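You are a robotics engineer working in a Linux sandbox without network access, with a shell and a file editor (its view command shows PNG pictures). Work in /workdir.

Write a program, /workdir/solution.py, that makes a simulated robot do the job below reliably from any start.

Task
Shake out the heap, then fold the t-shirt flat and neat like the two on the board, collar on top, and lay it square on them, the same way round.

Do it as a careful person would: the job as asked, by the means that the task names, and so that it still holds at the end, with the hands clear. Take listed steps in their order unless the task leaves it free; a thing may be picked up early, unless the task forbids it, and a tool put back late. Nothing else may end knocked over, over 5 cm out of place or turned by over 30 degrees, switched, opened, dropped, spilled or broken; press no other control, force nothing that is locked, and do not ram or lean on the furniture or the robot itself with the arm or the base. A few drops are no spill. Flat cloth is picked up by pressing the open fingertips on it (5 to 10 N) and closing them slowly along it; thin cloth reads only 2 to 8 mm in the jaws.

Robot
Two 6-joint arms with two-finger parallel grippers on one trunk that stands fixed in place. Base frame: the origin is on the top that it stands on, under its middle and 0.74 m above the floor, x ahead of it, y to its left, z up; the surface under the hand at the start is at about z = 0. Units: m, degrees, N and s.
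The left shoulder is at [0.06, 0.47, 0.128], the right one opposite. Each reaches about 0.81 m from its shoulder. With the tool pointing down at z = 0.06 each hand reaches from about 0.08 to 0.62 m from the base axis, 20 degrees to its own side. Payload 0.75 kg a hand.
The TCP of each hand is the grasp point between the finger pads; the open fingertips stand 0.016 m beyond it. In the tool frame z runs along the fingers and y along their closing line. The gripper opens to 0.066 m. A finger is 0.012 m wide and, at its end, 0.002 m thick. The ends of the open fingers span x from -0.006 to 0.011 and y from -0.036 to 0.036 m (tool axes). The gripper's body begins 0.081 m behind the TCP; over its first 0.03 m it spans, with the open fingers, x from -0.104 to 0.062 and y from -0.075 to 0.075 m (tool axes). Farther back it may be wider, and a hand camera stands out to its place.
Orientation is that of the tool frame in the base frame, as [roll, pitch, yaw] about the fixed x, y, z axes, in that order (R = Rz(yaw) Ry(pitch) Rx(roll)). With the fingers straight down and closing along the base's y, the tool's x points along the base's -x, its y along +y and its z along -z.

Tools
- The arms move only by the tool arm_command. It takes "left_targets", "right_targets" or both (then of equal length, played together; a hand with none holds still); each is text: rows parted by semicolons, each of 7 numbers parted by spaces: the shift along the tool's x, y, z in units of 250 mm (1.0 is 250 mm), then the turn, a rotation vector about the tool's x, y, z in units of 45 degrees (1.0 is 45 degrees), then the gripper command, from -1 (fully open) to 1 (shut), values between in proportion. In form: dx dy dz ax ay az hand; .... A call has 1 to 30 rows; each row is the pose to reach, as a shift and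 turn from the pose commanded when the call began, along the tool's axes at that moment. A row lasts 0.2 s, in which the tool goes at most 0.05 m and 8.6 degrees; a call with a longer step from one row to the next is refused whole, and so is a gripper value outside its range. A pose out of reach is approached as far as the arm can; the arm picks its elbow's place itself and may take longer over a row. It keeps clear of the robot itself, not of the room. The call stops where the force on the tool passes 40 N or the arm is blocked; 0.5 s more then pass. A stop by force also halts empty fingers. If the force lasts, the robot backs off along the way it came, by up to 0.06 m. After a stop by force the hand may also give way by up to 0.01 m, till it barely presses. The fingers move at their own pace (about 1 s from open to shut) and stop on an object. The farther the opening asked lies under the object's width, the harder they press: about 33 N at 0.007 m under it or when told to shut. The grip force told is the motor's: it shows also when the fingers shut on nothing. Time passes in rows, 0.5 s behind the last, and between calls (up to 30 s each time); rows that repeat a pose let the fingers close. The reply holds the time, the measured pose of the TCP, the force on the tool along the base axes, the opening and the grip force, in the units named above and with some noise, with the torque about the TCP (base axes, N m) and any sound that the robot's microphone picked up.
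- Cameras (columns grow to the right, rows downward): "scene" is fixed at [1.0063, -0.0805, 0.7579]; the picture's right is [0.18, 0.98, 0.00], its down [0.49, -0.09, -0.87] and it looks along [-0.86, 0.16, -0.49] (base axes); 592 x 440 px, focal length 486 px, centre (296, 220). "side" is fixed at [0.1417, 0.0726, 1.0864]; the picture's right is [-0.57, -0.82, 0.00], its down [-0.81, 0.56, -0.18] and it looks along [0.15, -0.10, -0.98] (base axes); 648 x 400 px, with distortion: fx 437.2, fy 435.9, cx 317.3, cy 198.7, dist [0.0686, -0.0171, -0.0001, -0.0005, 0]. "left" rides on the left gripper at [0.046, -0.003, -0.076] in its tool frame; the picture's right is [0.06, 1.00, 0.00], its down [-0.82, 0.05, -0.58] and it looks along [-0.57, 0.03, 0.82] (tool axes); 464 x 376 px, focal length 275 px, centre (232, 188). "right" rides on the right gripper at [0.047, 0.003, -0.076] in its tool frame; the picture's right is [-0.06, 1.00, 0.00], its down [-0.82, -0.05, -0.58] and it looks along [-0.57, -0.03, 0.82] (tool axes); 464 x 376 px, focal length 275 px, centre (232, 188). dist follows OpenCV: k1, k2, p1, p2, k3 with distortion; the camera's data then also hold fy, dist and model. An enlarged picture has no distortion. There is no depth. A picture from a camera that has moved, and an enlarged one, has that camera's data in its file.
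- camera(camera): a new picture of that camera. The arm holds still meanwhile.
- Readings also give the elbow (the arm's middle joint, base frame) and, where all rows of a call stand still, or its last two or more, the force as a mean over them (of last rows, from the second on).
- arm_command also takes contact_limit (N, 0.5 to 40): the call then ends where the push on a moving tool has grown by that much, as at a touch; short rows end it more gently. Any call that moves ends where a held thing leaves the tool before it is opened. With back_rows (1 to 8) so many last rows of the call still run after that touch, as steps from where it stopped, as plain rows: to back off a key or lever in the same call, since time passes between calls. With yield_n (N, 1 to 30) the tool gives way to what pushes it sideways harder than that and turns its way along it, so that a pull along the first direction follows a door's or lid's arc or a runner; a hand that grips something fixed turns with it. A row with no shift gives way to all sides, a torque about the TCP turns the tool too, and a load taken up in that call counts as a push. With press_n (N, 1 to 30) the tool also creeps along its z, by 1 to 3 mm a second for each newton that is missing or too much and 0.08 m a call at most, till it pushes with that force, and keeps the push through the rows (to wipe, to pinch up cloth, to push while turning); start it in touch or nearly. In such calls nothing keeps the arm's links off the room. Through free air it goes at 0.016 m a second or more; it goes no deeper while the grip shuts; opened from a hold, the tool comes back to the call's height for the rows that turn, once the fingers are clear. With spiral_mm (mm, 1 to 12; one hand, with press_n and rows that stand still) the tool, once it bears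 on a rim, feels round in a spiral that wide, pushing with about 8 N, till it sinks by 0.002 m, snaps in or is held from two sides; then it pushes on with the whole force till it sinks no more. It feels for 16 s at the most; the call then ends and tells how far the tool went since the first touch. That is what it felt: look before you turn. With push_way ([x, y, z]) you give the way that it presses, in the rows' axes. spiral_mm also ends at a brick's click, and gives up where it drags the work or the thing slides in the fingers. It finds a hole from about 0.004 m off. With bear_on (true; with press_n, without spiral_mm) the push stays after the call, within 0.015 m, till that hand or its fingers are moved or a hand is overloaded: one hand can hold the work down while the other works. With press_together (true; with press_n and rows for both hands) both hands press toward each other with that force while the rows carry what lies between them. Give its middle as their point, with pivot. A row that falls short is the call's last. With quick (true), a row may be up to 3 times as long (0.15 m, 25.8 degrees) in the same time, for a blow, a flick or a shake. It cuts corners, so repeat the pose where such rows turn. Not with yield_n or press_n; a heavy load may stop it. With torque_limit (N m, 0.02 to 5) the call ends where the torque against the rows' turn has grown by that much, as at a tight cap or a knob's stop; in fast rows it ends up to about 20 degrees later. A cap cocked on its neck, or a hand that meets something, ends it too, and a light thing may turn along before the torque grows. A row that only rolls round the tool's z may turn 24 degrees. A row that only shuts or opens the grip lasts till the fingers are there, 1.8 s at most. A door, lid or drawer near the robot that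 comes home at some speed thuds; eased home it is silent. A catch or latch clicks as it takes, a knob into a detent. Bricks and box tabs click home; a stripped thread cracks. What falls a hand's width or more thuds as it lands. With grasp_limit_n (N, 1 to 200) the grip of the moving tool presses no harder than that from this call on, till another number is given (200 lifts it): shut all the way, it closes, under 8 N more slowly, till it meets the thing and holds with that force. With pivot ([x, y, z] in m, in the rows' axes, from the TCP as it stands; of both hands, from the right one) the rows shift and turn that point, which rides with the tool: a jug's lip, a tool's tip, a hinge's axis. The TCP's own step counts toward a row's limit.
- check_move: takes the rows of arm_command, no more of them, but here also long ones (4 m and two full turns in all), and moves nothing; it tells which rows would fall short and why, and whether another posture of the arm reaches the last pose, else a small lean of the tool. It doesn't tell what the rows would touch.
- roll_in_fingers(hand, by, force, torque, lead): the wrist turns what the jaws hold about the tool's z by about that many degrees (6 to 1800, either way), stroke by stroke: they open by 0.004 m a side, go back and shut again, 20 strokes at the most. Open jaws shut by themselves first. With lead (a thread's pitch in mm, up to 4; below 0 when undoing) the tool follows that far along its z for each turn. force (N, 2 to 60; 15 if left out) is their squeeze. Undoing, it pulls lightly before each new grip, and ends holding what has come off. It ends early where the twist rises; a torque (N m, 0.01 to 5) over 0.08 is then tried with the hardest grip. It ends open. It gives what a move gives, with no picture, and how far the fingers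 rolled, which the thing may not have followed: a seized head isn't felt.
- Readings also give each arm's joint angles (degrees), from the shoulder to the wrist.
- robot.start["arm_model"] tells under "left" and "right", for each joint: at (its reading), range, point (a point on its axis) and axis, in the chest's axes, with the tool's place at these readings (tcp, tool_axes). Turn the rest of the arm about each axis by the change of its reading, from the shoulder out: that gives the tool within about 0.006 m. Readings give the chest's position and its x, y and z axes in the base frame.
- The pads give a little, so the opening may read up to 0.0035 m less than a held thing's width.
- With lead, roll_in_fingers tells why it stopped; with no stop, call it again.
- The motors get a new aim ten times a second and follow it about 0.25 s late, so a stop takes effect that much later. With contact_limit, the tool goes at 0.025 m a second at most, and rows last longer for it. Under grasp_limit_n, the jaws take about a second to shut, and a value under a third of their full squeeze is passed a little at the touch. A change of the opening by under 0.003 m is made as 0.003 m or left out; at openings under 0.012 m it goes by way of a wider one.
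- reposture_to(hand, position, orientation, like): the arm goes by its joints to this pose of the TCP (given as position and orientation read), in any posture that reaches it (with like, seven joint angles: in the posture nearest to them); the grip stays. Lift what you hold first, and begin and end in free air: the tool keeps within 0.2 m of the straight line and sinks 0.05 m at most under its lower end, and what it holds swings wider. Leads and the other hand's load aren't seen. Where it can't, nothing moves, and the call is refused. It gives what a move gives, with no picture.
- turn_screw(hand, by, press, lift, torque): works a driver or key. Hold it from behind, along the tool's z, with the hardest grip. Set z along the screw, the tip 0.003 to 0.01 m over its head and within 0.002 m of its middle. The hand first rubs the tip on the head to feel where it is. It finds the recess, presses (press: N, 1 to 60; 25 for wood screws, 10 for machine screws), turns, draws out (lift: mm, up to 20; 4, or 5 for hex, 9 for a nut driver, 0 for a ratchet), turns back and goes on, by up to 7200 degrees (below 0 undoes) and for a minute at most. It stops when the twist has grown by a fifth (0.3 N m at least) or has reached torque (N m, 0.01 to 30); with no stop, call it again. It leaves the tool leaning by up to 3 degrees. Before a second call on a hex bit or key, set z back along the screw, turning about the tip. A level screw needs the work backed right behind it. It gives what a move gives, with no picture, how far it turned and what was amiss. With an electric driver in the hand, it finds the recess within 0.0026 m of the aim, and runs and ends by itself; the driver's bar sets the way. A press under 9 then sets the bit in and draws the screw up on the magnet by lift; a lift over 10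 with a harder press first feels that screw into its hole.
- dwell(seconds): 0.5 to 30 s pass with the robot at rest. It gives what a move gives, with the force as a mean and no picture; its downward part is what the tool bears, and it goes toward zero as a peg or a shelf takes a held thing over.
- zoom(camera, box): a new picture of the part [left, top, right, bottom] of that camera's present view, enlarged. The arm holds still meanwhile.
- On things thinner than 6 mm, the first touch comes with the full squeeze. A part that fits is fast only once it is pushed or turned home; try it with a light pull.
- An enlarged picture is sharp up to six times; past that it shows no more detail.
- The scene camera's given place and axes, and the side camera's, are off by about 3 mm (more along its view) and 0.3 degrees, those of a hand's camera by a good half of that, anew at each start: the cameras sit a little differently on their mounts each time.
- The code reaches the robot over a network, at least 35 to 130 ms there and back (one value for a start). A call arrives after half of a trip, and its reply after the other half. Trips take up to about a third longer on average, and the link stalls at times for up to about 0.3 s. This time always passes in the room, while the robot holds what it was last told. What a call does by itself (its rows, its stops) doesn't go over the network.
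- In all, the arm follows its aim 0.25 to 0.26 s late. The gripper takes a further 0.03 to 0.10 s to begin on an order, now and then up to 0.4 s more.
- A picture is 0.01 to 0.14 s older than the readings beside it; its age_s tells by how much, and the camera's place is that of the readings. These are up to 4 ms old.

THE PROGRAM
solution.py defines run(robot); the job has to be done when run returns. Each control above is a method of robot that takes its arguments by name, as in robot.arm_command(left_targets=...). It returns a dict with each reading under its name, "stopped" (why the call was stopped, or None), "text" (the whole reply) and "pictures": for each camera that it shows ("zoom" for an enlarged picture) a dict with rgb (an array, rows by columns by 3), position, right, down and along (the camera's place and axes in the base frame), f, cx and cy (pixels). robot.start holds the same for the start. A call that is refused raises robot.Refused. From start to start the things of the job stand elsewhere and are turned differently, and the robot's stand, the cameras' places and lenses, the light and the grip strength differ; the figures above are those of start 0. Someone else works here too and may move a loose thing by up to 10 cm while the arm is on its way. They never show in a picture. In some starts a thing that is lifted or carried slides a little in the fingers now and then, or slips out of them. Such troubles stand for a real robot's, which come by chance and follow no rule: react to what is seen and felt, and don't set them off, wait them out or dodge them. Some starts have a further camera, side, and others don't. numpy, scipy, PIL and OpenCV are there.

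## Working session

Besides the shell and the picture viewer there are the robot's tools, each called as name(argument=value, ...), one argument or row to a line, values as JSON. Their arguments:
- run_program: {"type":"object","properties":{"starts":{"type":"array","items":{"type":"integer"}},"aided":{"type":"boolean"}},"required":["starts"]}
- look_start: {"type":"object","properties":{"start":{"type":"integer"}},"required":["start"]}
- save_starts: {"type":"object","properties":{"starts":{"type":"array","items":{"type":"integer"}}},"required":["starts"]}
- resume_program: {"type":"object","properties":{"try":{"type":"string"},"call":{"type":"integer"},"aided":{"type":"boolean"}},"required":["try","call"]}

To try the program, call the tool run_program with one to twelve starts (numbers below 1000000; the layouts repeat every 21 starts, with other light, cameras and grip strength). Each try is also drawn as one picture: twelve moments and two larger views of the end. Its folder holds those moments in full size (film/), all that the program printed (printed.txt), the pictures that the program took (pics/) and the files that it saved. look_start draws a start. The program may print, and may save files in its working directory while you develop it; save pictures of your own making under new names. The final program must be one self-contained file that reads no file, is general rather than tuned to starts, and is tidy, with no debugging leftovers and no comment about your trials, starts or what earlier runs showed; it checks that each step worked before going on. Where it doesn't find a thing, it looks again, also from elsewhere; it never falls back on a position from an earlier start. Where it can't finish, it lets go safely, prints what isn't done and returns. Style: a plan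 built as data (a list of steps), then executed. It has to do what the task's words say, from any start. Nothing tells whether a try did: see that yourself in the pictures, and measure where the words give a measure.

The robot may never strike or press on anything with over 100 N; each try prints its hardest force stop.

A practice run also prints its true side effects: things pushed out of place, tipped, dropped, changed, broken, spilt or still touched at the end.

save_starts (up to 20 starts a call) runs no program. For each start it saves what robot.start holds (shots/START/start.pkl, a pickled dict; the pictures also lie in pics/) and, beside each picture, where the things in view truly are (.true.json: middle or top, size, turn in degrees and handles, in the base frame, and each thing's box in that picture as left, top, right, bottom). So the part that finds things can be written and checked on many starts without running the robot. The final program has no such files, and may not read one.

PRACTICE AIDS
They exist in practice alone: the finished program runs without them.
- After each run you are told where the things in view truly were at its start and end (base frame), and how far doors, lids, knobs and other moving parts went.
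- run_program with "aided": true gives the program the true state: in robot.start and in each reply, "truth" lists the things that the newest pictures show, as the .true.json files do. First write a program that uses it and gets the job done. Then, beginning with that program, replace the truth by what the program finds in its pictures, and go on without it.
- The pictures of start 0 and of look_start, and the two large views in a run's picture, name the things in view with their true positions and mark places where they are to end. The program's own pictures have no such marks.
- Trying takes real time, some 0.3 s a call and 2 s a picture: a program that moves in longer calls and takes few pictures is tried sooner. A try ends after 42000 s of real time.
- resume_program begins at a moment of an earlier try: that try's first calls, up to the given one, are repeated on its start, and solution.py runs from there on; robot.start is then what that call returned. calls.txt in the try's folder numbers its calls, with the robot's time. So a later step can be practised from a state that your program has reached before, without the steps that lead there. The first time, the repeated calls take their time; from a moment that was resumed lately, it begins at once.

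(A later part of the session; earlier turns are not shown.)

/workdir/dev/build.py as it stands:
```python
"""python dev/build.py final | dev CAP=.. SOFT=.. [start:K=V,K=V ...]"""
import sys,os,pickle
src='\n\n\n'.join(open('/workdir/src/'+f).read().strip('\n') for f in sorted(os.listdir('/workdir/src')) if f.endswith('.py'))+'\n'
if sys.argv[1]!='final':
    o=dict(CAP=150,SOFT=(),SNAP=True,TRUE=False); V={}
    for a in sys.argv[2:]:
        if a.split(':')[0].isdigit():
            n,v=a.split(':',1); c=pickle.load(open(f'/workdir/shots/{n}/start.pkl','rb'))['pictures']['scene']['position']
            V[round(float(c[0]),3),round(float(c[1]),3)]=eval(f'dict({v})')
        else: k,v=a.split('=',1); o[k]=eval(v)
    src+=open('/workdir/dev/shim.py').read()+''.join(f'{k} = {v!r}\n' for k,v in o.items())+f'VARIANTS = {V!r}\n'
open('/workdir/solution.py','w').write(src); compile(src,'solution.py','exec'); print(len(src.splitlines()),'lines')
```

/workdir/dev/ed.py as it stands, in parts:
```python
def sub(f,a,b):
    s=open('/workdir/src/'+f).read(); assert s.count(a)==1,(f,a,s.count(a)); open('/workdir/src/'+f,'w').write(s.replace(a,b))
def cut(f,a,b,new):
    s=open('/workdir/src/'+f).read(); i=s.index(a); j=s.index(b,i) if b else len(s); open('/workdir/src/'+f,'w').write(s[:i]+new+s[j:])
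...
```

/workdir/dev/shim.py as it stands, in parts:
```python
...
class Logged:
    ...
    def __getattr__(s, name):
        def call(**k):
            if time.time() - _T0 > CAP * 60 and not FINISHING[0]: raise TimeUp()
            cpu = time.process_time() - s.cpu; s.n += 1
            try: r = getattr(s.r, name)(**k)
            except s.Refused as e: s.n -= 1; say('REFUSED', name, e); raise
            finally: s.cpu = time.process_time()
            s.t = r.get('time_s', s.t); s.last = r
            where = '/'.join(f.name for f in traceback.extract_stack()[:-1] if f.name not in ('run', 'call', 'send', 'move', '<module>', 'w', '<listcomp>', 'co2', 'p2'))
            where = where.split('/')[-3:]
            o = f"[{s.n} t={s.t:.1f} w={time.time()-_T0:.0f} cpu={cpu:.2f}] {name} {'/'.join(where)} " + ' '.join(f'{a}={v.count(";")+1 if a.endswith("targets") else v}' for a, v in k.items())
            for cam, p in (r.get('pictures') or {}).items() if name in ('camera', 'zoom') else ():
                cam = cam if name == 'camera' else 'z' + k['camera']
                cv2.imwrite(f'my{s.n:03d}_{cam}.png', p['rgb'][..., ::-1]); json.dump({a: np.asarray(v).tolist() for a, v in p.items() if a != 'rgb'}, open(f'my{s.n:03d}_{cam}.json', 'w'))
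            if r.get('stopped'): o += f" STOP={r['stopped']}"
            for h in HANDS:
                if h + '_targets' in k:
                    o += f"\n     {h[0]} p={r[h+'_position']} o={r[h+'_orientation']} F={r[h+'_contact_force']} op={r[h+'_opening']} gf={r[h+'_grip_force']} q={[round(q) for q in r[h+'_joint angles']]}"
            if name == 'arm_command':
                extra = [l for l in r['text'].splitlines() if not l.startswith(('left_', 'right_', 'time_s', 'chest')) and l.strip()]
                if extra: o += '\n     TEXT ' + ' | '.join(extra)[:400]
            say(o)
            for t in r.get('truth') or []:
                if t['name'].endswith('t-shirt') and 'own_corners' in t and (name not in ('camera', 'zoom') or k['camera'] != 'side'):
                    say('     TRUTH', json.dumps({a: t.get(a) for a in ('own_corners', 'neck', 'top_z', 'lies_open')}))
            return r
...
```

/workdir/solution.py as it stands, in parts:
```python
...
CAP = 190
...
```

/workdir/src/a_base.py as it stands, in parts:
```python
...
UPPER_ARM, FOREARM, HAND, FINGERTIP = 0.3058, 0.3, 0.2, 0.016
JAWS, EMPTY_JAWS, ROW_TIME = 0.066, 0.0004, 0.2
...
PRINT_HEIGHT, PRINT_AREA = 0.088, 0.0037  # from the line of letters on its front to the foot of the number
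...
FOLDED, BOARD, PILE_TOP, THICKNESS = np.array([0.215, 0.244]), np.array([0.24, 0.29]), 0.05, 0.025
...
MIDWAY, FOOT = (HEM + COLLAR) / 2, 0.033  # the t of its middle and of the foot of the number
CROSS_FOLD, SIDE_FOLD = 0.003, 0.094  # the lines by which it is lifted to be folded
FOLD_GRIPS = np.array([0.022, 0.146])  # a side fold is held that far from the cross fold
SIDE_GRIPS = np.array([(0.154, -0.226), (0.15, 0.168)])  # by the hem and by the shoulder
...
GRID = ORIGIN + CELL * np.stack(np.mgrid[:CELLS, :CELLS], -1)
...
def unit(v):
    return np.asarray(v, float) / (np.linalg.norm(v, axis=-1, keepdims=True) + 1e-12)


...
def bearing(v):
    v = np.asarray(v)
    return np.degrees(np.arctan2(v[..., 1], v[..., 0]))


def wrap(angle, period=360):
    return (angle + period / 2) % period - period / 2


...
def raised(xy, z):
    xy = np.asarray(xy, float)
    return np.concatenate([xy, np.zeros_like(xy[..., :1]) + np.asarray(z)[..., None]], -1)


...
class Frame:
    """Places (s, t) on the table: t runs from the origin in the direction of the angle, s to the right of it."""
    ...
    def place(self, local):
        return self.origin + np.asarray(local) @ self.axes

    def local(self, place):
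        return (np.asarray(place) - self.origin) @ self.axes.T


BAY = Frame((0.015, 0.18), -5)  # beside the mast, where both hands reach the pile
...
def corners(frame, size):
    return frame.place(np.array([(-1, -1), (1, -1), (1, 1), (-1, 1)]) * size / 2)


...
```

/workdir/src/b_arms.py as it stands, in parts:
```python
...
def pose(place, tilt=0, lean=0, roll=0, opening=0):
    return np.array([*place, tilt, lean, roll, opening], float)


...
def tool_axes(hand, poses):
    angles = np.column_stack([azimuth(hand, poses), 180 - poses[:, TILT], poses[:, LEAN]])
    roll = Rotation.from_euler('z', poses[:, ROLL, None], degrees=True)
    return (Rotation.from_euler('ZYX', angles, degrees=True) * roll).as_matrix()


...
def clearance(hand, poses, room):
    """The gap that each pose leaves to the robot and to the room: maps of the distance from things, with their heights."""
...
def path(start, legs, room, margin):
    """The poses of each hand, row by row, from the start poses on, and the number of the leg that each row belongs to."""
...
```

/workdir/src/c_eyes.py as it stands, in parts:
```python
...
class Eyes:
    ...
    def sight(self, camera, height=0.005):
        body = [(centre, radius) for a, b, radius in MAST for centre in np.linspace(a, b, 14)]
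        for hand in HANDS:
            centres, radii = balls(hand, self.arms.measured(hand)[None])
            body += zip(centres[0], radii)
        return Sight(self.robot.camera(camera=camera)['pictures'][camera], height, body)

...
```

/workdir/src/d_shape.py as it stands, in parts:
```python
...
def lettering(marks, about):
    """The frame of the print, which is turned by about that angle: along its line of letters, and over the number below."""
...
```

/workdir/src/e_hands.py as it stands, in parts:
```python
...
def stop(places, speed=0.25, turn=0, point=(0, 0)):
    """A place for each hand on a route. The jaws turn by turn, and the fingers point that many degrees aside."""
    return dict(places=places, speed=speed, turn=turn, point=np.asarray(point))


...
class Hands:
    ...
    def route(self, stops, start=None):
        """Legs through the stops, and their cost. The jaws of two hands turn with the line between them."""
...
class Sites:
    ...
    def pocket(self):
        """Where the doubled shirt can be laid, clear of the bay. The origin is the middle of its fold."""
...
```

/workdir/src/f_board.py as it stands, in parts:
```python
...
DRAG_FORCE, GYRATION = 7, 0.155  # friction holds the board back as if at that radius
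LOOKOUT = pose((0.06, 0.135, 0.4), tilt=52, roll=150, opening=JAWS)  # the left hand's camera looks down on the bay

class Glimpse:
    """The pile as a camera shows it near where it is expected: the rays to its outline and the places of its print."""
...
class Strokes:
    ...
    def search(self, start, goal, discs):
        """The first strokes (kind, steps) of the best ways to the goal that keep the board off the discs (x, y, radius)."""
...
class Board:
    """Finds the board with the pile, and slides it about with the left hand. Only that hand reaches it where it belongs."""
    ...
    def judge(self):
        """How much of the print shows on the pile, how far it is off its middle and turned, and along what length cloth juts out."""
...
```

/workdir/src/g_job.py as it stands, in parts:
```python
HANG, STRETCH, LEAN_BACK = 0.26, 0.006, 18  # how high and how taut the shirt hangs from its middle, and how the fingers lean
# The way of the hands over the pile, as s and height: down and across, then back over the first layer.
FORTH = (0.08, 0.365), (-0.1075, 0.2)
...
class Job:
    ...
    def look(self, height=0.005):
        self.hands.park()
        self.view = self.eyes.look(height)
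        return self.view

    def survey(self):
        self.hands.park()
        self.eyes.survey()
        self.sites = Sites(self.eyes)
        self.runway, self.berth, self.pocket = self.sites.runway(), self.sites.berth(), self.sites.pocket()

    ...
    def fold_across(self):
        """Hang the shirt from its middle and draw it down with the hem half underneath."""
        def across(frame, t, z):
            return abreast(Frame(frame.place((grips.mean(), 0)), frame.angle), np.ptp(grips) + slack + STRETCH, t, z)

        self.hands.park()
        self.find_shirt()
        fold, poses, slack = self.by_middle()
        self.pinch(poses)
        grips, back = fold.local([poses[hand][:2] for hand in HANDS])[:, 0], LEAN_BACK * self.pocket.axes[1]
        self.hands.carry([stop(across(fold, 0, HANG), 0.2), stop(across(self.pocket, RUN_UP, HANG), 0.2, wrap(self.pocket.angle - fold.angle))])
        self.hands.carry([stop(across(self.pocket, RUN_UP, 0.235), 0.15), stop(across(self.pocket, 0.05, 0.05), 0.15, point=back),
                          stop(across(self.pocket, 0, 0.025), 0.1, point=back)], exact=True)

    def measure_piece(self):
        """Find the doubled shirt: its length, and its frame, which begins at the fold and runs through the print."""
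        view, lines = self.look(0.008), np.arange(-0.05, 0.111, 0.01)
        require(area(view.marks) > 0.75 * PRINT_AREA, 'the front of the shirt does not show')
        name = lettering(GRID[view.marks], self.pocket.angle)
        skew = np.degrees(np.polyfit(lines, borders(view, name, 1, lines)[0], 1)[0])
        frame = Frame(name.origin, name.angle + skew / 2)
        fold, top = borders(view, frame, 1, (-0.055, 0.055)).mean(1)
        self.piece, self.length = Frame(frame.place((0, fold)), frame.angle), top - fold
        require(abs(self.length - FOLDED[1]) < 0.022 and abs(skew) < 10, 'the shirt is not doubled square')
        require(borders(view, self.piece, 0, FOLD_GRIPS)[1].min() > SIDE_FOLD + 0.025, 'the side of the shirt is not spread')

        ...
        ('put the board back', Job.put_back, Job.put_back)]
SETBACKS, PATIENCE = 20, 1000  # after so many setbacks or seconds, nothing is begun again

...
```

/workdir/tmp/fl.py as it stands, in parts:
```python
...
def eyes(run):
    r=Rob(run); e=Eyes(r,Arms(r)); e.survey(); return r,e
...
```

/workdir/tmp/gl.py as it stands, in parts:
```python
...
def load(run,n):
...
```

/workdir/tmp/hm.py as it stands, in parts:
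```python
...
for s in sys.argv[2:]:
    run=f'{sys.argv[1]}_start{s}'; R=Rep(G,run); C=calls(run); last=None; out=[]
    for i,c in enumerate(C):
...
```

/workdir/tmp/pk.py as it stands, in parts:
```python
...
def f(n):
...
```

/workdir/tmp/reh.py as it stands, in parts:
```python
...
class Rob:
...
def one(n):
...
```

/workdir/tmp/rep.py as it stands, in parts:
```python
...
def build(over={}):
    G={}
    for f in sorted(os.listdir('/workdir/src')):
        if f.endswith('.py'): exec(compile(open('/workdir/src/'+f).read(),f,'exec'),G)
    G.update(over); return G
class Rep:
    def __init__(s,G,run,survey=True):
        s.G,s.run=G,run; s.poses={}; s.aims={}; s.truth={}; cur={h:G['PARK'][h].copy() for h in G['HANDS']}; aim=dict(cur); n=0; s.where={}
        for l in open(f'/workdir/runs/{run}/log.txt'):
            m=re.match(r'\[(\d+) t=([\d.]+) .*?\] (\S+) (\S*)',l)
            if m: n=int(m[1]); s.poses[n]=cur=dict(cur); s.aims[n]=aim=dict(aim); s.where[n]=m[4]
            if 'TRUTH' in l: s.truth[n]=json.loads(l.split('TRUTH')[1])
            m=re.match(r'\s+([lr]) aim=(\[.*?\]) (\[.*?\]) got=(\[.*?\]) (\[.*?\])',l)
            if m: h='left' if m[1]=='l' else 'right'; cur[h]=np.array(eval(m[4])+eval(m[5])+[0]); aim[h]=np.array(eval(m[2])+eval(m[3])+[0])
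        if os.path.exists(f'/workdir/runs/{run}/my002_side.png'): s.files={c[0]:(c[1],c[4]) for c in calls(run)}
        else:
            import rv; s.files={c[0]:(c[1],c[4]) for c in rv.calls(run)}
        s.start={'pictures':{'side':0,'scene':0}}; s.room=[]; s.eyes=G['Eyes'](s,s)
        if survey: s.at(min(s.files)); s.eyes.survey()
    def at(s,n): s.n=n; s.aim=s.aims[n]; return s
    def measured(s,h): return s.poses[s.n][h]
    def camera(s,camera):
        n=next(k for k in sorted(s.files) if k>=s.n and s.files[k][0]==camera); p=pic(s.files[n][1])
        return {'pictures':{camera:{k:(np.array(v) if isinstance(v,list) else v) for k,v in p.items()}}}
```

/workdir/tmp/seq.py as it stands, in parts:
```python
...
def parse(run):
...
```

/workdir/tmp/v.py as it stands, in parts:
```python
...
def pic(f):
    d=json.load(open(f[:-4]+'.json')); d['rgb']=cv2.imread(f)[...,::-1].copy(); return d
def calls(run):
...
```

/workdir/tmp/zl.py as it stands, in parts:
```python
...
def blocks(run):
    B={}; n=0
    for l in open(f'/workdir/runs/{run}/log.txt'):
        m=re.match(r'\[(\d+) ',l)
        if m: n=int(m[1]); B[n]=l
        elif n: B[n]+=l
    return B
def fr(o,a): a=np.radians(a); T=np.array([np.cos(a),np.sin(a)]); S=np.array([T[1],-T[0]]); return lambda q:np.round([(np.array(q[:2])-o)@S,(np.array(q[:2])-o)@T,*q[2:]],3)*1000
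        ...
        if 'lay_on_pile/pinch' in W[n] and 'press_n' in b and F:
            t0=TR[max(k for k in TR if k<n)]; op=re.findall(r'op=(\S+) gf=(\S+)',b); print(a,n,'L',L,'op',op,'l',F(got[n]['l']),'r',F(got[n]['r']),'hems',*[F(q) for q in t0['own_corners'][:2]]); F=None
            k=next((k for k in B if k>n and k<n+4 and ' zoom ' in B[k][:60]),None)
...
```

```bash
cd /workdir; cat > tmp/zr.py <<'E'
import sys,os; sys.path.insert(0,'/workdir/tmp'); os.environ['MODE']='cloth'
import reh, numpy as np
b0=reh.build
def b(o):
    G=b0(o); H=G['Hands']; c0=H.carry; p0=H.pinch; out=G['OUT']=[]; reh.OUT=out
    def desc(h,p,a):
        ax=G['tool_axes'](h,p[None])[0]; F=G['Frame']((0,0),a); z=F.local(ax[:2,2])
        return f"{G['wrap'](G['bearing'](ax[:2,1])-a+90,180):.0f}/{np.degrees(z[0]):.0f},{np.degrees(z[1]):.0f}"
    def carry(s,st,exact=False):
        c0(s,st,exact)
        if sys._getframe(1).f_code.co_name=='fold_sides': out.append(' '.join(desc(h,s.arms.aim[h],s.eyes.pile.angle) for h in G['HANDS']))
    def pinch(s,poses,v):
        p0(s,poses,v); f=sys._getframe(2)
        if f.f_code.co_name=='fold_sides': out.append(' '.join(desc(h,s.arms.aim[h],f.f_locals['piece'].angle) for h in G['HANDS']))
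    H.carry,H.pinch=carry,pinch; return G
reh.build=b
for n in map(int,sys.argv[1:]): reh.one(n); print(n,' | '.join(reh.OUT))
E
python tmp/zr.py 0 1 4 5 11 13 19 20; OVER="{'FOLD_GRIPS':np.array((.022,.17))}" python tmp/zr.py 0 1 4 5 11 13 19 20;  OVER="{'FOLD_GRIPS':np.array((.022,.153))}" python tmp/zr.py 0 1 4 5 11 13 19 20
```

```text
0 45/-6,6 0/0,-9 | 56/44,-14 -14/-53,-8 | 45/10,-6 -22/-56,-6 | 25/0,-0 20/-6,-1
1 45/-6,6 0/0,-9 | 56/44,-14 -15/-53,-9 | 45/10,-6 -18/-55,-7 | 25/0,-0 20/-6,-1
4 45/-6,6 0/-0,-9 | 57/45,-10 -14/-51,-10 | 45/11,-5 -16/-54,-8 | 26/12,-3 0/-0,-0
5 30/-9,15 0/-0,0 | 44/45,-11 -14/-51,-9 | 30/11,-5 -20/-55,-8 | 30/6,-1 -0/-3,-1
11 45/-6,6 0/0,-9 | 53/42,-19 -1/-53,-1 | 45/9,-8 -2/-56,-1 | 45/0,-0 -20/-3,-0
13 45/-6,6 0/0,-9 | 55/44,-15 -8/-53,-4 | 45/10,-7 -13/-56,-3 | 25/6,-2 -0/-6,-0
19 45/-6,6 0/-0,-9 | 55/44,-16 -7/-52,-4 | 45/10,-7 -10/-55,-4 | 49/32,-11 -0/-15,-1
20 45/-6,6 0/0,-9 | 57/45,-11 -15/-51,-10 | 45/11,-5 -21/-55,-8 | 26/12,-3 20/-3,-1
0 30/-4,8 0/-0,0 | 44/44,-14 -11/-53,-6 | 30/10,-6 -13/-55,-5 | 30/6,-2 -0/-6,-1
1 30/-4,8 0/-0,0 | 44/44,-14 -10/-52,-6 | 30/10,-6 -14/-55,-5 | 30/6,-2 -0/-6,-1
4 45/-6,6 0/-0,0 | 57/45,-10 -9/-51,-7 | 45/11,-5 -13/-54,-6 | 26/14,-3 -0/-3,-0
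5 30/-4,8 15/-2,9 | 45/45,-11 25/-52,-7 | 30/11,-5 38/-55,-6 | 30/0,-0 15/-6,-1
11 30/-4,8 0/-0,0 | 43/42,-19 3/-53,2 | 30/9,-8 5/-56,1 | 30/0,-0 0/-9,0
13 45/-6,6 0/-0,0 | 55/44,-15 -4/-53,-2 | 45/10,-7 -6/-56,-2 | 45/6,-2 -0/-9,-0
19 30/-4,8 0/-0,0 | 44/44,-16 -3/-52,-2 | 30/10,-7 -5/-55,-2 | 12/19,-7 -0/-9,-0
20 30/-4,8 0/-0,0 | 45/45,-11 -12/-52,-8 | 30/11,-5 -14/-54,-6 | 30/9,-2 -0/-3,-0
0 30/-4,8 0/0,-9 | 44/44,-14 -13/-53,-8 | 30/10,-6 -20/-56,-6 | 30/3,-1 0/-6,-1
1 45/-13,13 0/-0,0 | 56/44,-14 -12/-52,-8 | 46/10,-6 -17/-55,-6 | 45/0,-0 -0/-3,-0
4 45/-6,6 0/-0,-9 | 57/45,-10 -13/-52,-9 | 45/11,-5 -15/-54,-7 | 26/14,-3 0/-0,-0
5 30/-9,15 0/-0,0 | 44/45,-11 -13/-52,-9 | 30/11,-5 -19/-55,-7 | 30/6,-1 -0/-3,-1
11 30/-4,8 0/-0,-9 | 43/42,-19 0/-53,-0 | 30/9,-8 0/-56,-0 | 30/3,-1 0/-6,-0
13 45/-6,6 0/0,-9 | 55/44,-15 -7/-53,-4 | 45/10,-7 -11/-56,-3 | 25/6,-2 -0/-9,-1
19 30/-4,8 0/-0,-9 | 44/44,-16 -6/-52,-4 | 30/10,-7 -8/-55,-3 | 30/8,-3 0/-0,-0
20 30/-4,8 0/-0,-9 | 45/45,-11 -14/-51,-10 | 30/11,-5 -20/-55,-8 | 30/9,-2 0/-0,-0
```

```bash
cd /workdir/tmp; cat > q.py <<'E'
from zl import *
from scipy.spatial.transform import Rotation as Ro
for a in (40,41,42,43,45,47,52,55):
    B=blocks(f'018_start{a}'); ang=None
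    for n,b in B.items():
        m=re.search(r'PIECE (\[.*?\]) (\S+) length',b)
        if m: ang=float(m[2])
        if 'lay_on_pile/pinch' in b[:120] and 'press_n' in b and ang is not None:
            o=[Ro.from_euler('xyz',eval(x),degrees=True).as_matrix() for x in re.findall(r' o=(\[.*?\]) F',b)]
            print(a,n,[round((np.degrees(np.arctan2(r[1,1],r[0,1]))-ang+180)%180-90) for r in o]); ang=None
E
python q.py
```

```text
40 136 [29, 15]
41 145 [30, 0]
42 162 [30, 0]
43 221 [29, 31]
45 128 [30, 0]
47 239 [29, 30]
52 160 [29, 30]
55 229 [45, 0]
55 240 [45, 0]
```

```bash
cd /workdir; sed -i 's/FOLD_GRIPS = np.array(\[0.022, 0.146\])/FOLD_GRIPS = np.array([0.022, 0.152])/' src/a_base.py; MODE=cloth python tmp/reh.py 2>&1 | grep -c FAIL; cd tmp; cat > q.py <<'E'
from rep import *
G=build(); globals().update({k:G[k] for k in G if k[0]!='_' and k not in ('np','cv2','project')})
P=pic(next(c[4] for c in calls('018_start40') if c[1]=='left'))
import pickle
st=pickle.load(open('/workdir/shots/0/start.pkl','rb'))
ax=tool_axes('left',LOOKOUT[None])[0]; tcp=LOOKOUT[:3]-FINGERTIP*ax[:,2]
cam=dict(position=tcp+ax@[0.046,-0.003,-0.076],right=ax@[.06,1,0],down=ax@[-.82,.05,-.58],along=ax@[-.57,.03,.82],f=275,cx=232,cy=188)
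print(cam['position'],cam['along'], clearance('left',LOOKOUT[None],[]))
im=st['pictures']['left']['rgb'][...,::-1].copy()
for size,col in ((FOLDED,(0,0,255)),(FOLDED+.1,(0,255,0))):
    u,v=G['project'](cam,raised(corners(BAY,size),.075)); cv2.polylines(im,[np.int32(np.c_[u,v])],True,col,1)
cv2.imwrite('o.png',im)
print([ (c[0],c[2]) for a in (40,55,52,47,41,42,43,45) for c in calls(f'018_start{a}') if c[1]=='left' and 'portrait' in c[2]])
E
python q.py
```

```text
0
[0.08559808 0.18389427 0.48685096] [-0.31098076 -0.35149201 -0.88201153] [0.15477378]
[(157, 'portrait/glimpse/sight'), (198, 'portrait/glimpse/sight'), (203, 'portrait/glimpse/sight'), (261, 'portrait/glimpse/sight'), (182, 'portrait/glimpse/sight'), (167, 'portrait/glimpse/sight'), (245, 'portrait/glimpse/sight'), (250, 'portrait/glimpse/sight'), (183, 'portrait/glimpse/sight'), (204, 'portrait/glimpse/sight'), (209, 'portrait/glimpse/sight'), (149, 'portrait/glimpse/sight'), (160, 'portrait/glimpse/sight'), (171, 'portrait/glimpse/sight'), (182, 'portrait/glimpse/sight'), (193, 'portrait/glimpse/sight'), (204, 'portrait/glimpse/sight'), (215, 'portrait/glimpse/sight'), (226, 'portrait/glimpse/sight')]
```

View /workdir/tmp/o.png

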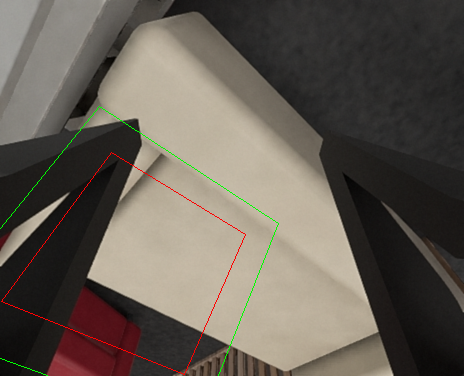

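```bash
cd /workdir/tmp; cat > q.py <<'E'
from rep import *
G=build(); globals().update({k:G[k] for k in G if k[0]!='_' and k not in ('np','cv2','project')})
import pickle
st=pickle.load(open('/workdir/shots/0/start.pkl','rb'))
def camof(p):
    ax=tool_axes('left',p[None])[0]; tcp=p[:3]-FINGERTIP*ax[:,2]
    return dict(position=tcp+ax@[0.046,-0.003,-0.076],right=ax@[.06,1,0],down=ax@[-.82,.05,-.58],along=ax@[-.57,.03,.82],f=275,cx=232,cy=188)
ims=[]
for roll in (0,90,-90,150,-150):
    def res(x):
        p=pose(x[:3],x[3]*100,x[4]*100,roll,JAWS); c=camof(p); u,v=G['project'](c,raised(BAY.origin,.075))
        return np.r_[(u-236)/300,(v-225)/300,c['position']-(*BAY.origin,.52),x[4]*.1]
    x=optimize.least_squares(res,[0,.2,.4,.3,0]).x; p=pose(x[:3].round(3),round(x[3]*100),round(x[4]*100),roll,JAWS); cam=camof(p)
    near=p+np.array([[0]*7,[0,0,0,6,0,0,0],[0,0,0,-6,0,0,0],[0,0,0,0,6,0,0],[0,0,0,0,-6,0,0]])
    print(roll,p,cam['position'].round(3),clearance('left',near,[]).round(3))
    im=st['pictures']['left']['rgb'][...,::-1].copy()
    for size,col in ((FOLDED,(0,0,255)),(FOLDED+.1,(0,255,0))):
        u,v=G['project'](cam,raised(corners(BAY,size),.075)); cv2.polylines(im,[np.int32(np.c_[u,v])],True,col,2)
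    ims.append(cv2.resize(im,None,fx=.5,fy=.5))
cv2.imwrite('o.png',np.hstack(ims))
E
python q.py
```

```text
0 [ 1.50e-02  2.09e-01  4.21e-01 -4.30e+01  4.00e+00  0.00e+00  6.60e-02] [0.013 0.18  0.52 ] [-1. -1. -1. -1. -1.]
90 [ 4.80e-02  1.81e-01  4.21e-01 -3.00e+00 -4.20e+01  9.00e+01  6.60e-02] [0.021 0.18  0.52 ] [-1. -1. -1. -1. -1.]
-90 [-1.70e-02  1.86e-01  4.21e-01  3.00e+00  4.20e+01 -9.00e+01  6.60e-02] [0.01  0.181 0.52 ] [-1. -1. -1. -1. -1.]
150 [ 3.70e-02  1.58e-01  4.21e-01  3.40e+01 -2.70e+01  1.50e+02  6.60e-02] [0.02 0.18 0.52] [-1. -1. -1. -1. -1.]
-150 [-7.00e-03  1.60e-01  4.21e-01  3.80e+01  2.10e+01 -1.50e+02  6.60e-02] [0.012 0.181 0.52 ] [-1. -1. -1. -1. -1.]
```

View /workdir/tmp/o.png

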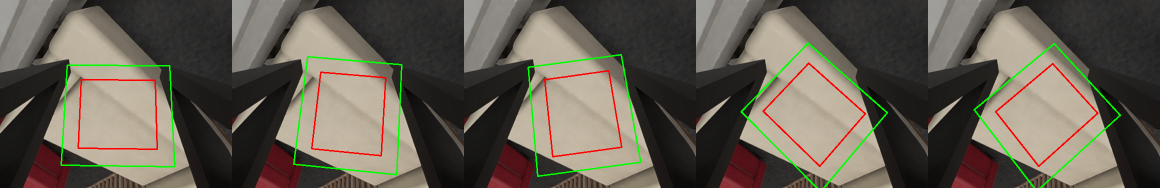

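```bash
cd /workdir/tmp; cat > q.py <<'E'
from rep import *
G=build(); globals().update({k:G[k] for k in G if k[0]!='_' and k not in ('np','cv2','project')})
import pickle
st=pickle.load(open('/workdir/shots/0/start.pkl','rb'))
def camof(p):
    ax=tool_axes('left',p[None])[0]; tcp=p[:3]-FINGERTIP*ax[:,2]
    return dict(position=tcp+ax@[0.046,-0.003,-0.076],right=ax@[.06,1,0],down=ax@[-.82,.05,-.58],along=ax@[-.57,.03,.82],f=275,cx=232,cy=188)
ims=[]
for roll,h in ((0,.45),(140,.45),(-140,.45),(150,.5),(-150,.5)):
    best=(9,)
    for tilt in range(-40,80,3):
      for lean in range(-40,41,5):
        p=pose((0.02,.2,.4),tilt,lean,roll,JAWS)
        for _ in range(4):
            c=camof(p); d=c['along']+c['down']*(230-188)/275+c['right']*4/275; d=unit(d)
            if d[2]>-.3: break
            p[:3]+=raised(BAY.origin,.075)-d*(h-.06)-c['position']
        else:
            near=p+np.array([[0]*7,[0,0,0,4,0,0,0],[0,0,0,-4,0,0,0],[0,0,0,0,4,0,0],[0,0,0,0,-4,0,0]])
            cost=np.degrees(np.arccos(-d[2]))/90
            if cost<best[0] and clearance('left',near,[]).min()>.03: best=(cost,p)
    if len(best)<2: continue
    p=best[1]; cam=camof(p); print(round(best[0]*90),p.round(3).tolist(),cam['position'].round(3))
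    im=st['pictures']['left']['rgb'][...,::-1].copy()
    for size,col in ((FOLDED,(0,0,255)),(FOLDED+.1,(0,255,0))):
        u,v=G['project'](cam,raised(corners(BAY,size),.075)); cv2.polylines(im,[np.int32(np.c_[u,v])],True,col,2)
    ims.append(cv2.resize(im,None,fx=.5,fy=.5))
cv2.imwrite('o.png',np.hstack(ims))
E
python q.py
```

```text
37 [0.122, 0.346, 0.291, -7.0, 0.0, 0.0, 0.066] [0.104 0.376 0.388]
18 [0.126, 0.142, 0.344, 23.0, -15.0, 140.0, 0.066] [0.131 0.151 0.446]
15 [-0.082, 0.149, 0.35, 26.0, 15.0, -140.0, 0.066] [-0.08   0.158  0.452]
19 [0.145, 0.18, 0.392, 35.0, -5.0, 150.0, 0.066] [0.156 0.206 0.491]
14 [-0.091, 0.172, 0.401, 35.0, 5.0, -150.0, 0.066] [-0.093  0.195  0.501]
```

View /workdir/tmp/o.png

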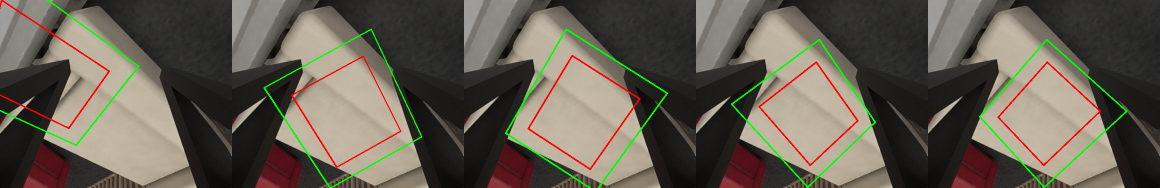

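```bash
cd /workdir; sed -i 's/^LOOKOUT = pose((0.06, 0.135, 0.4), tilt=52, roll=150, opening=JAWS)/LOOKOUT = pose((-0.09, 0.172, 0.4), tilt=35, lean=5, roll=-150, opening=JAWS)/' src/f_board.py; cd tmp; cat > jd.py <<'E'
from rep import *
G=build(); globals().update({k:G[k] for k in G if k[0]!='_' and k not in ('np','cv2','project')})
ims=[]
for a in sys.argv[2:]:
    s,n=a.split(':'); n=int(n); run=f'{sys.argv[1]}_start{s}'; R=Rep(G,run); R.at(n)
    pile=None
    for l in open(f'/workdir/runs/{run}/log.txt'):
        m=re.search(r'PILE n=(\d+) (\[.*?\]) (\S+)',l)
        if m and int(m[1])<=n: pile=Frame(eval(m[2]),float(m[3]))
    R.eyes.pile=pile; B=Board.__new__(Board); B.eyes=R.eyes; B.top=PILE_TOP+THICKNESS
    gl=[]
    def gf(there,e,m): gl.append(Glimpse(R.eyes.sight('left',B.top-.005),R.eyes.tint,e,m,R.measured('left')[:3])); return gl[-1]
    B.glimpse_from=gf
    try: o=B.judge(); t=f'{o[0]/PRINT_AREA:.2f} {(o[1]*1000).round()} {o[2]:.0f} j{o[3]:.3f}'
    except Trouble as e: t=str(e)
    print(a,t); im=R.camera('left')['pictures']['left']['rgb'][...,::-1].copy(); im=cv2.resize(im,None,fx=.7,fy=.7); cv2.putText(im,a,(4,14),0,.5,(0,255,255),1); ims.append(im)
while len(ims)%4: ims.append(ims[0]*0)
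cv2.imwrite('o.png',np.vstack([np.hstack(ims[i:i+4]) for i in range(0,len(ims),4)]))
E
python jd.py 018 40:157 55:261 52:182 41:167 42:183 45:149 40:198 41:245
```

```text
40:157 1.12 [2. 6.] 0 j0.000
55:261 1.04 [-8. -6.] 2 j0.000
52:182 1.09 [19.  6.] -4 j0.000
41:167 1.19 [10. -2.] -2 j0.000
42:183 the pile is not made out
45:149 1.06 [  8. -18.] -4 j0.000
40:198 1.19 [-5.  5.] -0 j0.000
41:245 1.09 [ -2. -12.] -3 j0.000
```

View /workdir/tmp/o.png

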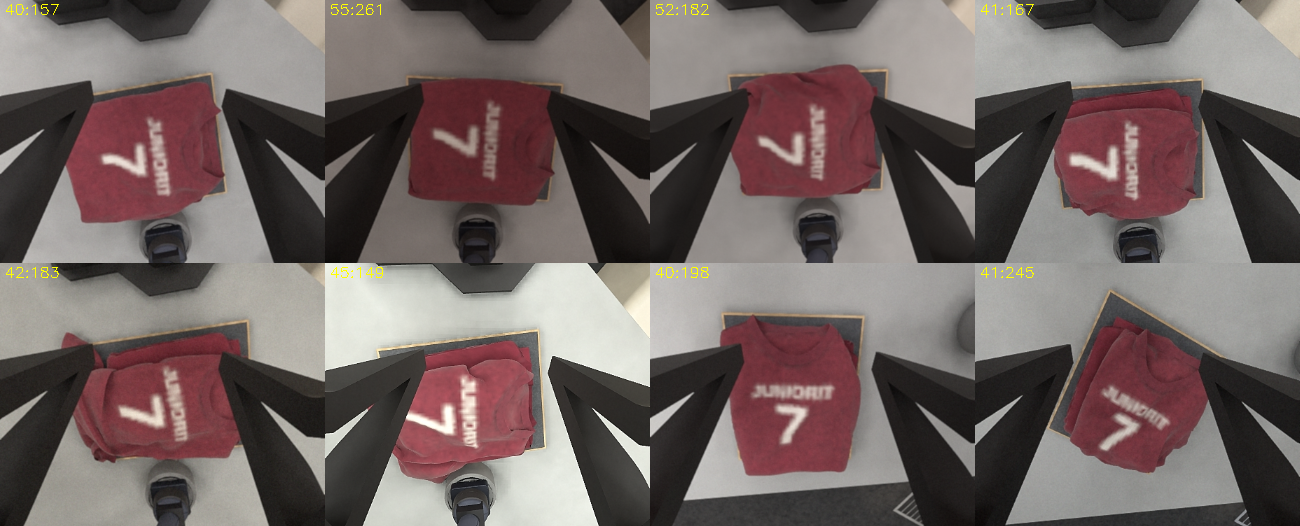

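```bash
cd /workdir; sed -i 's/^SETBACKS, PATIENCE = 20, 1000/SETBACKS, PATIENCE = 20, 650/' src/g_job.py; cat sim/whole.py | head -30; python dev/build.py dev CAP=190 "SOFT=('measure_piece','by_middle')"; (timeout 560 python sim/whole.py 2 1 "SOFT=('measure_piece',)" 2>&1 | tail -12 | cut -c1-250); grep -c . tmp/w/log.txt; grep "==\|TROUBLE\|LAY\|JUDGE\|Error" tmp/w/log.txt | cut -c1-150 | tail -30
```

```text
import sys,os
os.environ['OPENBLAS_NUM_THREADS']='1'
sys.path[:0]=['/workdir/sim','/workdir/tmp']
from fake import Fake
import numpy as np
os.makedirs('/workdir/tmp/w',exist_ok=True); os.chdir('/workdir/tmp/w'); G={}; exec(compile(open('/workdir/solution.py').read(),'solution.py','exec'),G)
G['HEAP_TOP']=.035; G['SETBACKS']=3
for a in sys.argv[3:]: k,v=a.split('=',1); G[k]=eval(v)
r=Fake(int(sys.argv[1]),int(sys.argv[2]),None,ghost=2,bend=.008,comp=.12)
def bring(B,goal,*a): r.move_pile(goal.origin,goal.angle-90); B.locate(goal)
G['Board'].bring=bring; G['Board'].find=lambda B:B.eyes.note_pile(G['Frame'](r.pile[:2],r.pyaw+90))
G['run'](r); print(r.notes,r.score())
1588 lines
variant {}
soft: the front of the shirt does not show
soft: the front of the shirt does not show
t=153 n=115 Could not check the shirt on the pile: the shirt does not lie square.
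soft: the front of the shirt does not show
soft: the front of the shirt does not show
t=313 n=238 Could not check the shirt on the pile: the shirt does not lie square.
t=349 n=272 Could not shake out the heap: there is no way to take hold of the shirt.
t=364 n=285 Could not shake out the heap: there is no way to take hold of the shirt.
Not done: shake out the heap, spread the shirt, fold the shirt across, check the cross fold, fetch the board, fold the sides under on the pile, check the shirt on the pile, put the board back.
t=376 calls=298 wall=1 min
[(209.7, 'JOINT JUMP right [ 45.  25.  48.   0.  13. -27.] [ 40.  26.  50.  49.  19. -74.]'), (209.9, 'JOINT JUMP right [ 40.  26.  50.  49.  19. -74.] [ 45.  24.  56.   0.  15. -27.]'), (210.5, 'JOINT JUMP right [ 45.  25.  48.   0.  13. -27.] [ 40.
836
  LAY n=33 t=44 blind (np.float64(0.39), 0.49)
  LAY n=40 t=58 blind (0.43, 0.49)
  LAY n=49 t=71 hem (0.297, 0.46, 1)
  LAY n=61 t=87 left (0.378, 0.33, -1)
== fold the shirt across t=96 n=69
== check the cross fold t=109 n=80
== fetch the board t=112 n=84
== fold the sides under on the pile t=112 n=86
== check the shirt on the pile t=147 n=109
  JUDGE n=111 shown=0.07 off=[0.007, -0.012] turn=-1.0 jut=0.000
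  TROUBLE the shirt does not lie square inspect:1380/soft:1566/require:58
== make room t=153 n=116
== shake out the heap t=175 n=137
== spread the shirt t=203 n=157
  LAY n=161 t=208 blind (0.43, 0.39)
  LAY n=168 t=220 blind (0.43, 0.39)
  LAY n=175 t=233 blind (0.43, 0.39)
  LAY n=184 t=246 hem (0.297, 0.46, 1)
== fold the shirt across t=256 n=192
== check the cross fold t=270 n=203
== fetch the board t=273 n=207
== fold the sides under on the pile t=273 n=209
== check the shirt on the pile t=308 n=232
  JUDGE n=234 shown=0.24 off=[0.007, -0.036] turn=-40.0 jut=0.000
  TROUBLE the shirt does not lie square inspect:1380/soft:1566/require:58
== make room t=313 n=239
== shake out the heap t=335 n=260
  TROUBLE there is no way to take hold of the shirt shake_out:1197/co2:1535/cheapest_of:1125/soft:1566/require:58
== shake out the heap t=349 n=273
  TROUBLE there is no way to take hold of the shirt shake_out:1197/co2:1535/cheapest_of:1125/soft:1566/require:58
```

```bash
cd /workdir/tmp; cat > xf.py <<'E'
from zl import *
for a in sys.argv[1:]:
    run=a.replace('/','_start'); TR,got,ev,W,T=parse(run); B=blocks(run)
    m=re.search(r'SITES .*\] \S+ (\[.*?\]) (\S+)',open(f'/workdir/runs/{run}/log.txt').read()); F=fr(np.array(eval(m[1])),float(m[2]))
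    ns=[n for n in B if 'fold_across/carry' in W[n] and 'arm_command' in B[n][:60]]
    ns=ns[-3:]; last=next(n for n in TR if n>ns[-1]+1 and 'measure_piece' in W[n])
    f=lambda q:','.join(str(int(x)) for x in F(q))
    print(a)
    for n in (ns[0],ns[-1],last):
        k=next(k for k in sorted(TR) if k>=n); t=TR[k]
        print('  ',n,k,'l',f(got[n]['l']) if n!=last else '','r',f(got[n]['r']) if n!=last else '','hems',*[f(q) for q in t['own_corners'][:2]],'neck',f(t['neck']))
E
python xf.py 018/40 018/41 018/42 018/43 018/45 018/47 018/52 018/55
```

```text
Traceback (most recent call last):
  File "/workdir/tmp/xf.py", line 6, in <module>
    ns=ns[-3:]; last=next(n for n in TR if n>ns[-1]+1 and 'measure_piece' in W[n])
                     ~~~~^^^^^^^^^^^^^^^^^^^^^^^^^^^^^^^^^^^^^^^^^^^^^^^^^^^^^^^^^
StopIteration
```

```bash
cd /workdir/tmp; sed -i "s/last=next(n for n in TR if n>ns\[-1\]+1 and 'measure_piece' in W\[n\])/last=next(n for n in sorted(TR) if n>ns[-1]+1)/" xf.py; python xf.py 018/40 018/41 018/42 018/43 018/45 018/47 018/52 018/55
```

```text
018/40
   77 77 l -148,267,245 r 149,265,246 hems -164,247,36 122,191,58 neck 11,259,2
   80 80 l -153,0,26 r 152,0,23 hems -116,168,-53 128,162,1 neck 4,233,2
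   82 82 l  r  hems -114,167,-53 128,162,1 neck 4,233,2
018/41
   78 78 l -139,268,247 r 123,270,244 hems -191,230,48 110,207,2 neck 41,322,18
   81 81 l -146,0,26 r 121,-1,27 hems -145,147,-77 96,123,1 neck 32,218,2
   83 83 l  r  hems -145,147,-77 96,123,1 neck 31,219,2
018/42
   111 111 l -116,266,247 r 148,269,247 hems -150,246,34 147,246,33 neck -14,308,5
   114 114 l -121,1,26 r 153,1,23 hems -144,200,-9 159,186,2 neck -16,238,4
   116 116 l  r  hems -145,199,-10 159,186,2 neck -16,238,4
018/43
   155 155 l -147,267,248 r 142,266,248 hems -145,262,18 123,227,30 neck 5,288,22
   158 158 l -154,0,27 r 149,1,22 hems -142,209,-17 128,167,2 neck 7,216,14
   160 160 l  r  hems -142,209,-16 128,167,2 neck 8,217,13
018/45
   83 83 l -126,267,246 r 147,266,251 hems -91,200,37 151,223,22 neck 8,301,13
   86 86 l -131,0,26 r 148,1,26 hems -74,105,2 152,184,2 neck 8,221,3
   88 88 l  r  hems -74,105,2 152,184,2 neck 8,221,3
018/47
   188 188 l -145,266,247 r 146,263,247 hems -170,252,35 147,218,44 neck -4,275,5
   191 191 l -152,2,24 r 147,0,23 hems -121,171,-57 173,188,2 neck -4,229,2
   193 193 l  r  hems -120,170,-57 173,188,2 neck -4,229,2
018/52
   109 109 l -140,268,249 r 130,269,246 hems -143,254,22 137,244,38 neck 37,302,29
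   112 112 l -144,0,26 r 129,-1,25 hems -104,187,-58 140,167,2 neck 22,218,14
   114 114 l  r  hems -105,187,-58 140,167,2 neck 22,219,13
018/55
   156 156 l -119,265,245 r 147,269,247 hems -75,208,48 158,250,33 neck -4,309,15
   159 159 l -125,1,26 r 151,0,25 hems -46,130,7 169,193,2 neck -4,222,3
   161 161 l  r  hems -46,130,7 169,193,2 neck -4,222,3
```

```bash
cd /workdir/tmp; cat > q.py <<'E'
from rep import *
from zl import blocks,parse
G=build(); globals().update({k:G[k] for k in G if k[0]!='_' and k not in ('np','cv2','project')})
for a in (40,41,42,43,45,47,52,55):
    run=f'018_start{a}'; TR,got,ev,W,T=parse(run); B=blocks(run); R=Rep(G,run)
    n=[n for n in B if 'fold_across/pinch' in W[n] and 'press_n' in B[n]][-1]
    k=max(k for k in R.files if k<n and R.files[k][0]=='side' and 'find_shirt' in W[k]); R.at(k); v=R.eyes.look()
    t=TR[k] if k in TR else TR[k+1]; c=np.array(t['own_corners'])[:,:2]; ang=bearing(np.array(t['neck'][:2])-c[:2].mean(0))
    name=lettering(GRID[v.marks],ang); foot=np.percentile(name.local(GRID[v.marks])[:,1],2); fold=Frame(name.place((0,foot-FOOT+CROSS_FOLD)),name.angle)
    L=next(float(re.search(r'length=(\S+)',B[j])[1]) for j in sorted(B) if j>n and 'PIECE' in B[j])
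    o=fold.local([got[n]['l'][:2],got[n]['r'][:2]])[:,1]; j=next(j for j in sorted(TR) if j>n+6)
    print(a,'held',(o*1000).round(),'L',L,'L new',round(L+o.mean(),3),'neck',round(fold.local(t['neck'][:2])[1],3),'hems',fold.local(c[:2])[:,1].round(3))
E
python q.py
```

```text
40 held [-13.  -9.] L 0.261 L new 0.25 neck 0.212 hems [-0.233 -0.224]
41 held [-20.  15.] L 0.222 L new 0.22 neck 0.211 hems [-0.237 -0.211]
42 held [ 80. -93.] L 0.237 L new 0.23 neck 0.211 hems [-0.059 -0.237]
43 held [-12. -10.] L 0.233 L new 0.222 neck 0.207 hems [-0.248 -0.228]
45 held [  4. -21.] L 0.23 L new 0.222 neck 0.224 hems [-0.222 -0.249]
47 held [ -6. -13.] L 0.257 L new 0.248 neck 0.23 hems [-0.215 -0.228]
52 held [ -1. -21.] L 0.236 L new 0.225 neck 0.194 hems [-0.17  -0.218]
55 held [ 10. -33.] L 0.233 L new 0.222 neck 0.224 hems [-0.182 -0.24 ]
```

```bash
cd /workdir/tmp; cat > q.py <<'E'
import sys; sys.path.insert(0,'/workdir/tmp')
from reh import *
def f(n):
    G=build({}); job=G['Job'](Rob(n)); job.hands.park=lambda *a:0; job.survey(); P=job.pocket; o=[]
    for t in (.27,.3,.33,.36):
        pts=P.place(np.c_[np.linspace(-.16,.16,9),[t]*9]); sw=G['lookup'](job.eyes.sweep,pts)
        try: job.hands.route([G['stop'](G['abreast'](P,.3,t,.28))]); r=''
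        except Exception as e: r='X'
        o.append(f'{sw.min()*1000:4.0f}/{(sw<0).sum()}{r}')
    return f'{n} {P.origin.round(2)} {P.angle} '+' '.join(o)
from multiprocessing import Pool
with Pool(2) as p: print('\n'.join(p.map(f,range(21))))
E
python q.py
```

```text
0 [0.23 0.13] -17  -14/1  -24/1  -23/1  -13/1
1 [0.23 0.13] -17  -10/1  -26/1  -39/1  -30/1
2 [0.23 0.11] -13   -6/1  -17/1  -29/1  -15/1
3 [0.23 0.12] -14   14/0   21/0   26/0   32/0
4 [0.26 0.15] -30  -15/1  -16/1   -8/1    1/0
5 [0.22 0.18] -17   -4/1    8/0   16/0   31/0
6 [0.24 0.12] -20   16/0   20/0   29/0   39/0
7 [0.23 0.17] -20    9/0   13/0   25/0   36/0
8 [0.22 0.12] -13  -16/1  -29/1  -18/1  -11/1
9 [0.23 0.16] -17    1/0    6/0   19/0   35/0
10 [0.23 0.18] -20  -23/1  -19/1   -4/1    2/0
11 [0.24 0.16] -23    4/0    9/0   16/0   30/0
12 [0.23 0.19] -20  -15/1   -1/1    1/0    9/0
13 [0.26 0.15] -30   -1/1  -21/1  -38/2  -60/2
14 [0.22 0.1 ] -7   -4/1  -12/1  -15/1    1/0
15 [0.23 0.09] -14   13/0   -4/1  -20/1  -20/1
16 [0.23 0.16] -20  -24/1  -20/1   -8/1    6/0
17 [0.23 0.18] -20   -8/1    1/0    9/0   22/0
18 [0.22 0.19] -23  -34/1  -22/1  -11/1    2/0
19 [0.23 0.18] -24  -16/1  -12/1    6/0   11/0
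20 [0.24 0.17] -23  -15/1   -4/1    8/0   20/0
```

```bash
cd /workdir; cat > tmp/p.py <<'E'
from ed import *
sub(G,"HANG, STRETCH, LEAN_BACK = 0.26, 0.006, 18  # how high and how taut the shirt hangs from its middle, and how the fingers lean\n",
"""HANG, STRETCH, LEAN_BACK = 0.28, 0.006, 18  # how high and how taut the shirt hangs from its middle, and how the fingers lean
DRAW = (0.31, 0.26), (0.24, 0.235), (0.05, 0.05), (0, 0.025)  # the way down from there, as t and height: the hem trails before it settles
""")
cut(G,"        self.hands.carry([stop(across(fold, 0, HANG)","    def measure_piece","""        self.hands.carry([stop(across(fold, 0, HANG), 0.2), stop(across(self.pocket, DRAW[0][0], HANG), 0.2, wrap(self.pocket.angle - fold.angle))])
        self.hands.carry([stop(across(self.pocket, t, z), 0.15, point=back) for t, z in DRAW], exact=True)

""")
E
cat dev/ed.py; PYTHONPATH=dev python tmp/p.py; grep -n -A14 "def fold_across" src/g_job.py | tail -7;  MODE=cloth python tmp/reh.py 2>&1 | cut -c1-120
```

```text
def sub(f,a,b):
    s=open('/workdir/src/'+f).read(); assert s.count(a)==1,(f,a,s.count(a)); open('/workdir/src/'+f,'w').write(s.replace(a,b))
def cut(f,a,b,new):
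    s=open('/workdir/src/'+f).read(); i=s.index(a); j=s.index(b,i) if b else len(s); open('/workdir/src/'+f,'w').write(s[:i]+new+s[j:])
A,B,C,D,E,F,G='a_base.py b_arms.py c_eyes.py d_shape.py e_hands.py f_board.py g_job.py'.split()
219-        self.pinch(poses)
220-        grips, back = fold.local([poses[hand][:2] for hand in HANDS])[:, 0], LEAN_BACK * self.pocket.axes[1]
221-        self.hands.carry([stop(across(fold, 0, HANG), 0.2), stop(across(self.pocket, DRAW[0][0], HANG), 0.2, wrap(self.pocket.angle - fold.angle))])
222-        self.hands.carry([stop(across(self.pocket, t, z), 0.15, point=back) for t, z in DRAW], exact=True)
223-
224-    def measure_piece(self):
225-        """Find the doubled shirt: its length, and its frame, which begins at the fold and runs through the print."""
0 X 25 | [0. 0. 0.] | Z 1
1 X 24 | [0. 0. 0.] | Z -0l:[pat, move][-0.08  0.11  0.12][  9  -2 -15]
2 X 28 | [0. 0. 0.] | Z 6
3 X 24 | [0. 0. 0.] | Z 1
4 X 13 | [0. 0. 0.] | Z 3
5 X 16 | [0. 0. 0.] | Z -0l:[pat, move][-0.07  0.11  0.12][  9  -2 -12]
6 X 21 | [0. 0. 0.] | Z -1l:[pat, move][-0.08  0.11  0.12][  9  -2 -13]
7 X 22 | [0. 0. 0.] | Z 3
8 X 27 | [0. 0. 0.] | Z 5
9 X -1r:[pinch, move][0.11 0.03 0.15][-11 -14  50] | [0. 0. 0.] | Z 5
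10 X -1r:[park, move][0.16 0.04 0.17][-3 18  7] | [0. 0. 0.] | Z -1r:[pinch, move][0.34 0.04 0.04][ 0  0 82]
11 X 10 | [0. 0. 0.] | Z -2l:[pat, move][-0.09  0.1   0.17][ 3  0 36]
12 X 15 | [0. 0. 0.] | Z 4
13 X 14 | [0. 0. 0.] | Z -0r:[park, move][0.05 0.1  0.17][ 9  0 94]
14 X 25 | [0. 0. 0.] | Z 5
15 X 27 | [0. 0. 0.] | Z 7
16 X 25 | [0. 0. 0.] | Z -1l:[pat, move][-0.08  0.1   0.12][ 17  -5 -17]
17 X -1r:[park, move][0.16 0.04 0.17][-3 18  6] | [0. 0. 0.] | Z -1r:[pinch, move][0.34 0.04 0.04][ 0  0 82]
18 X 10 | [0. 0. 0.] | Z 0
19 X 18 | [0. 0. 0.] | Z 2
20 X 4 | [0. 0. 0.] | Z 2
```

```bash
cd /workdir; rm -rf src_v6; cp -r src src_v6
python dev/build.py dev CAP=230 "SOFT=('measure_piece',)"
```

```text
1588 lines
```

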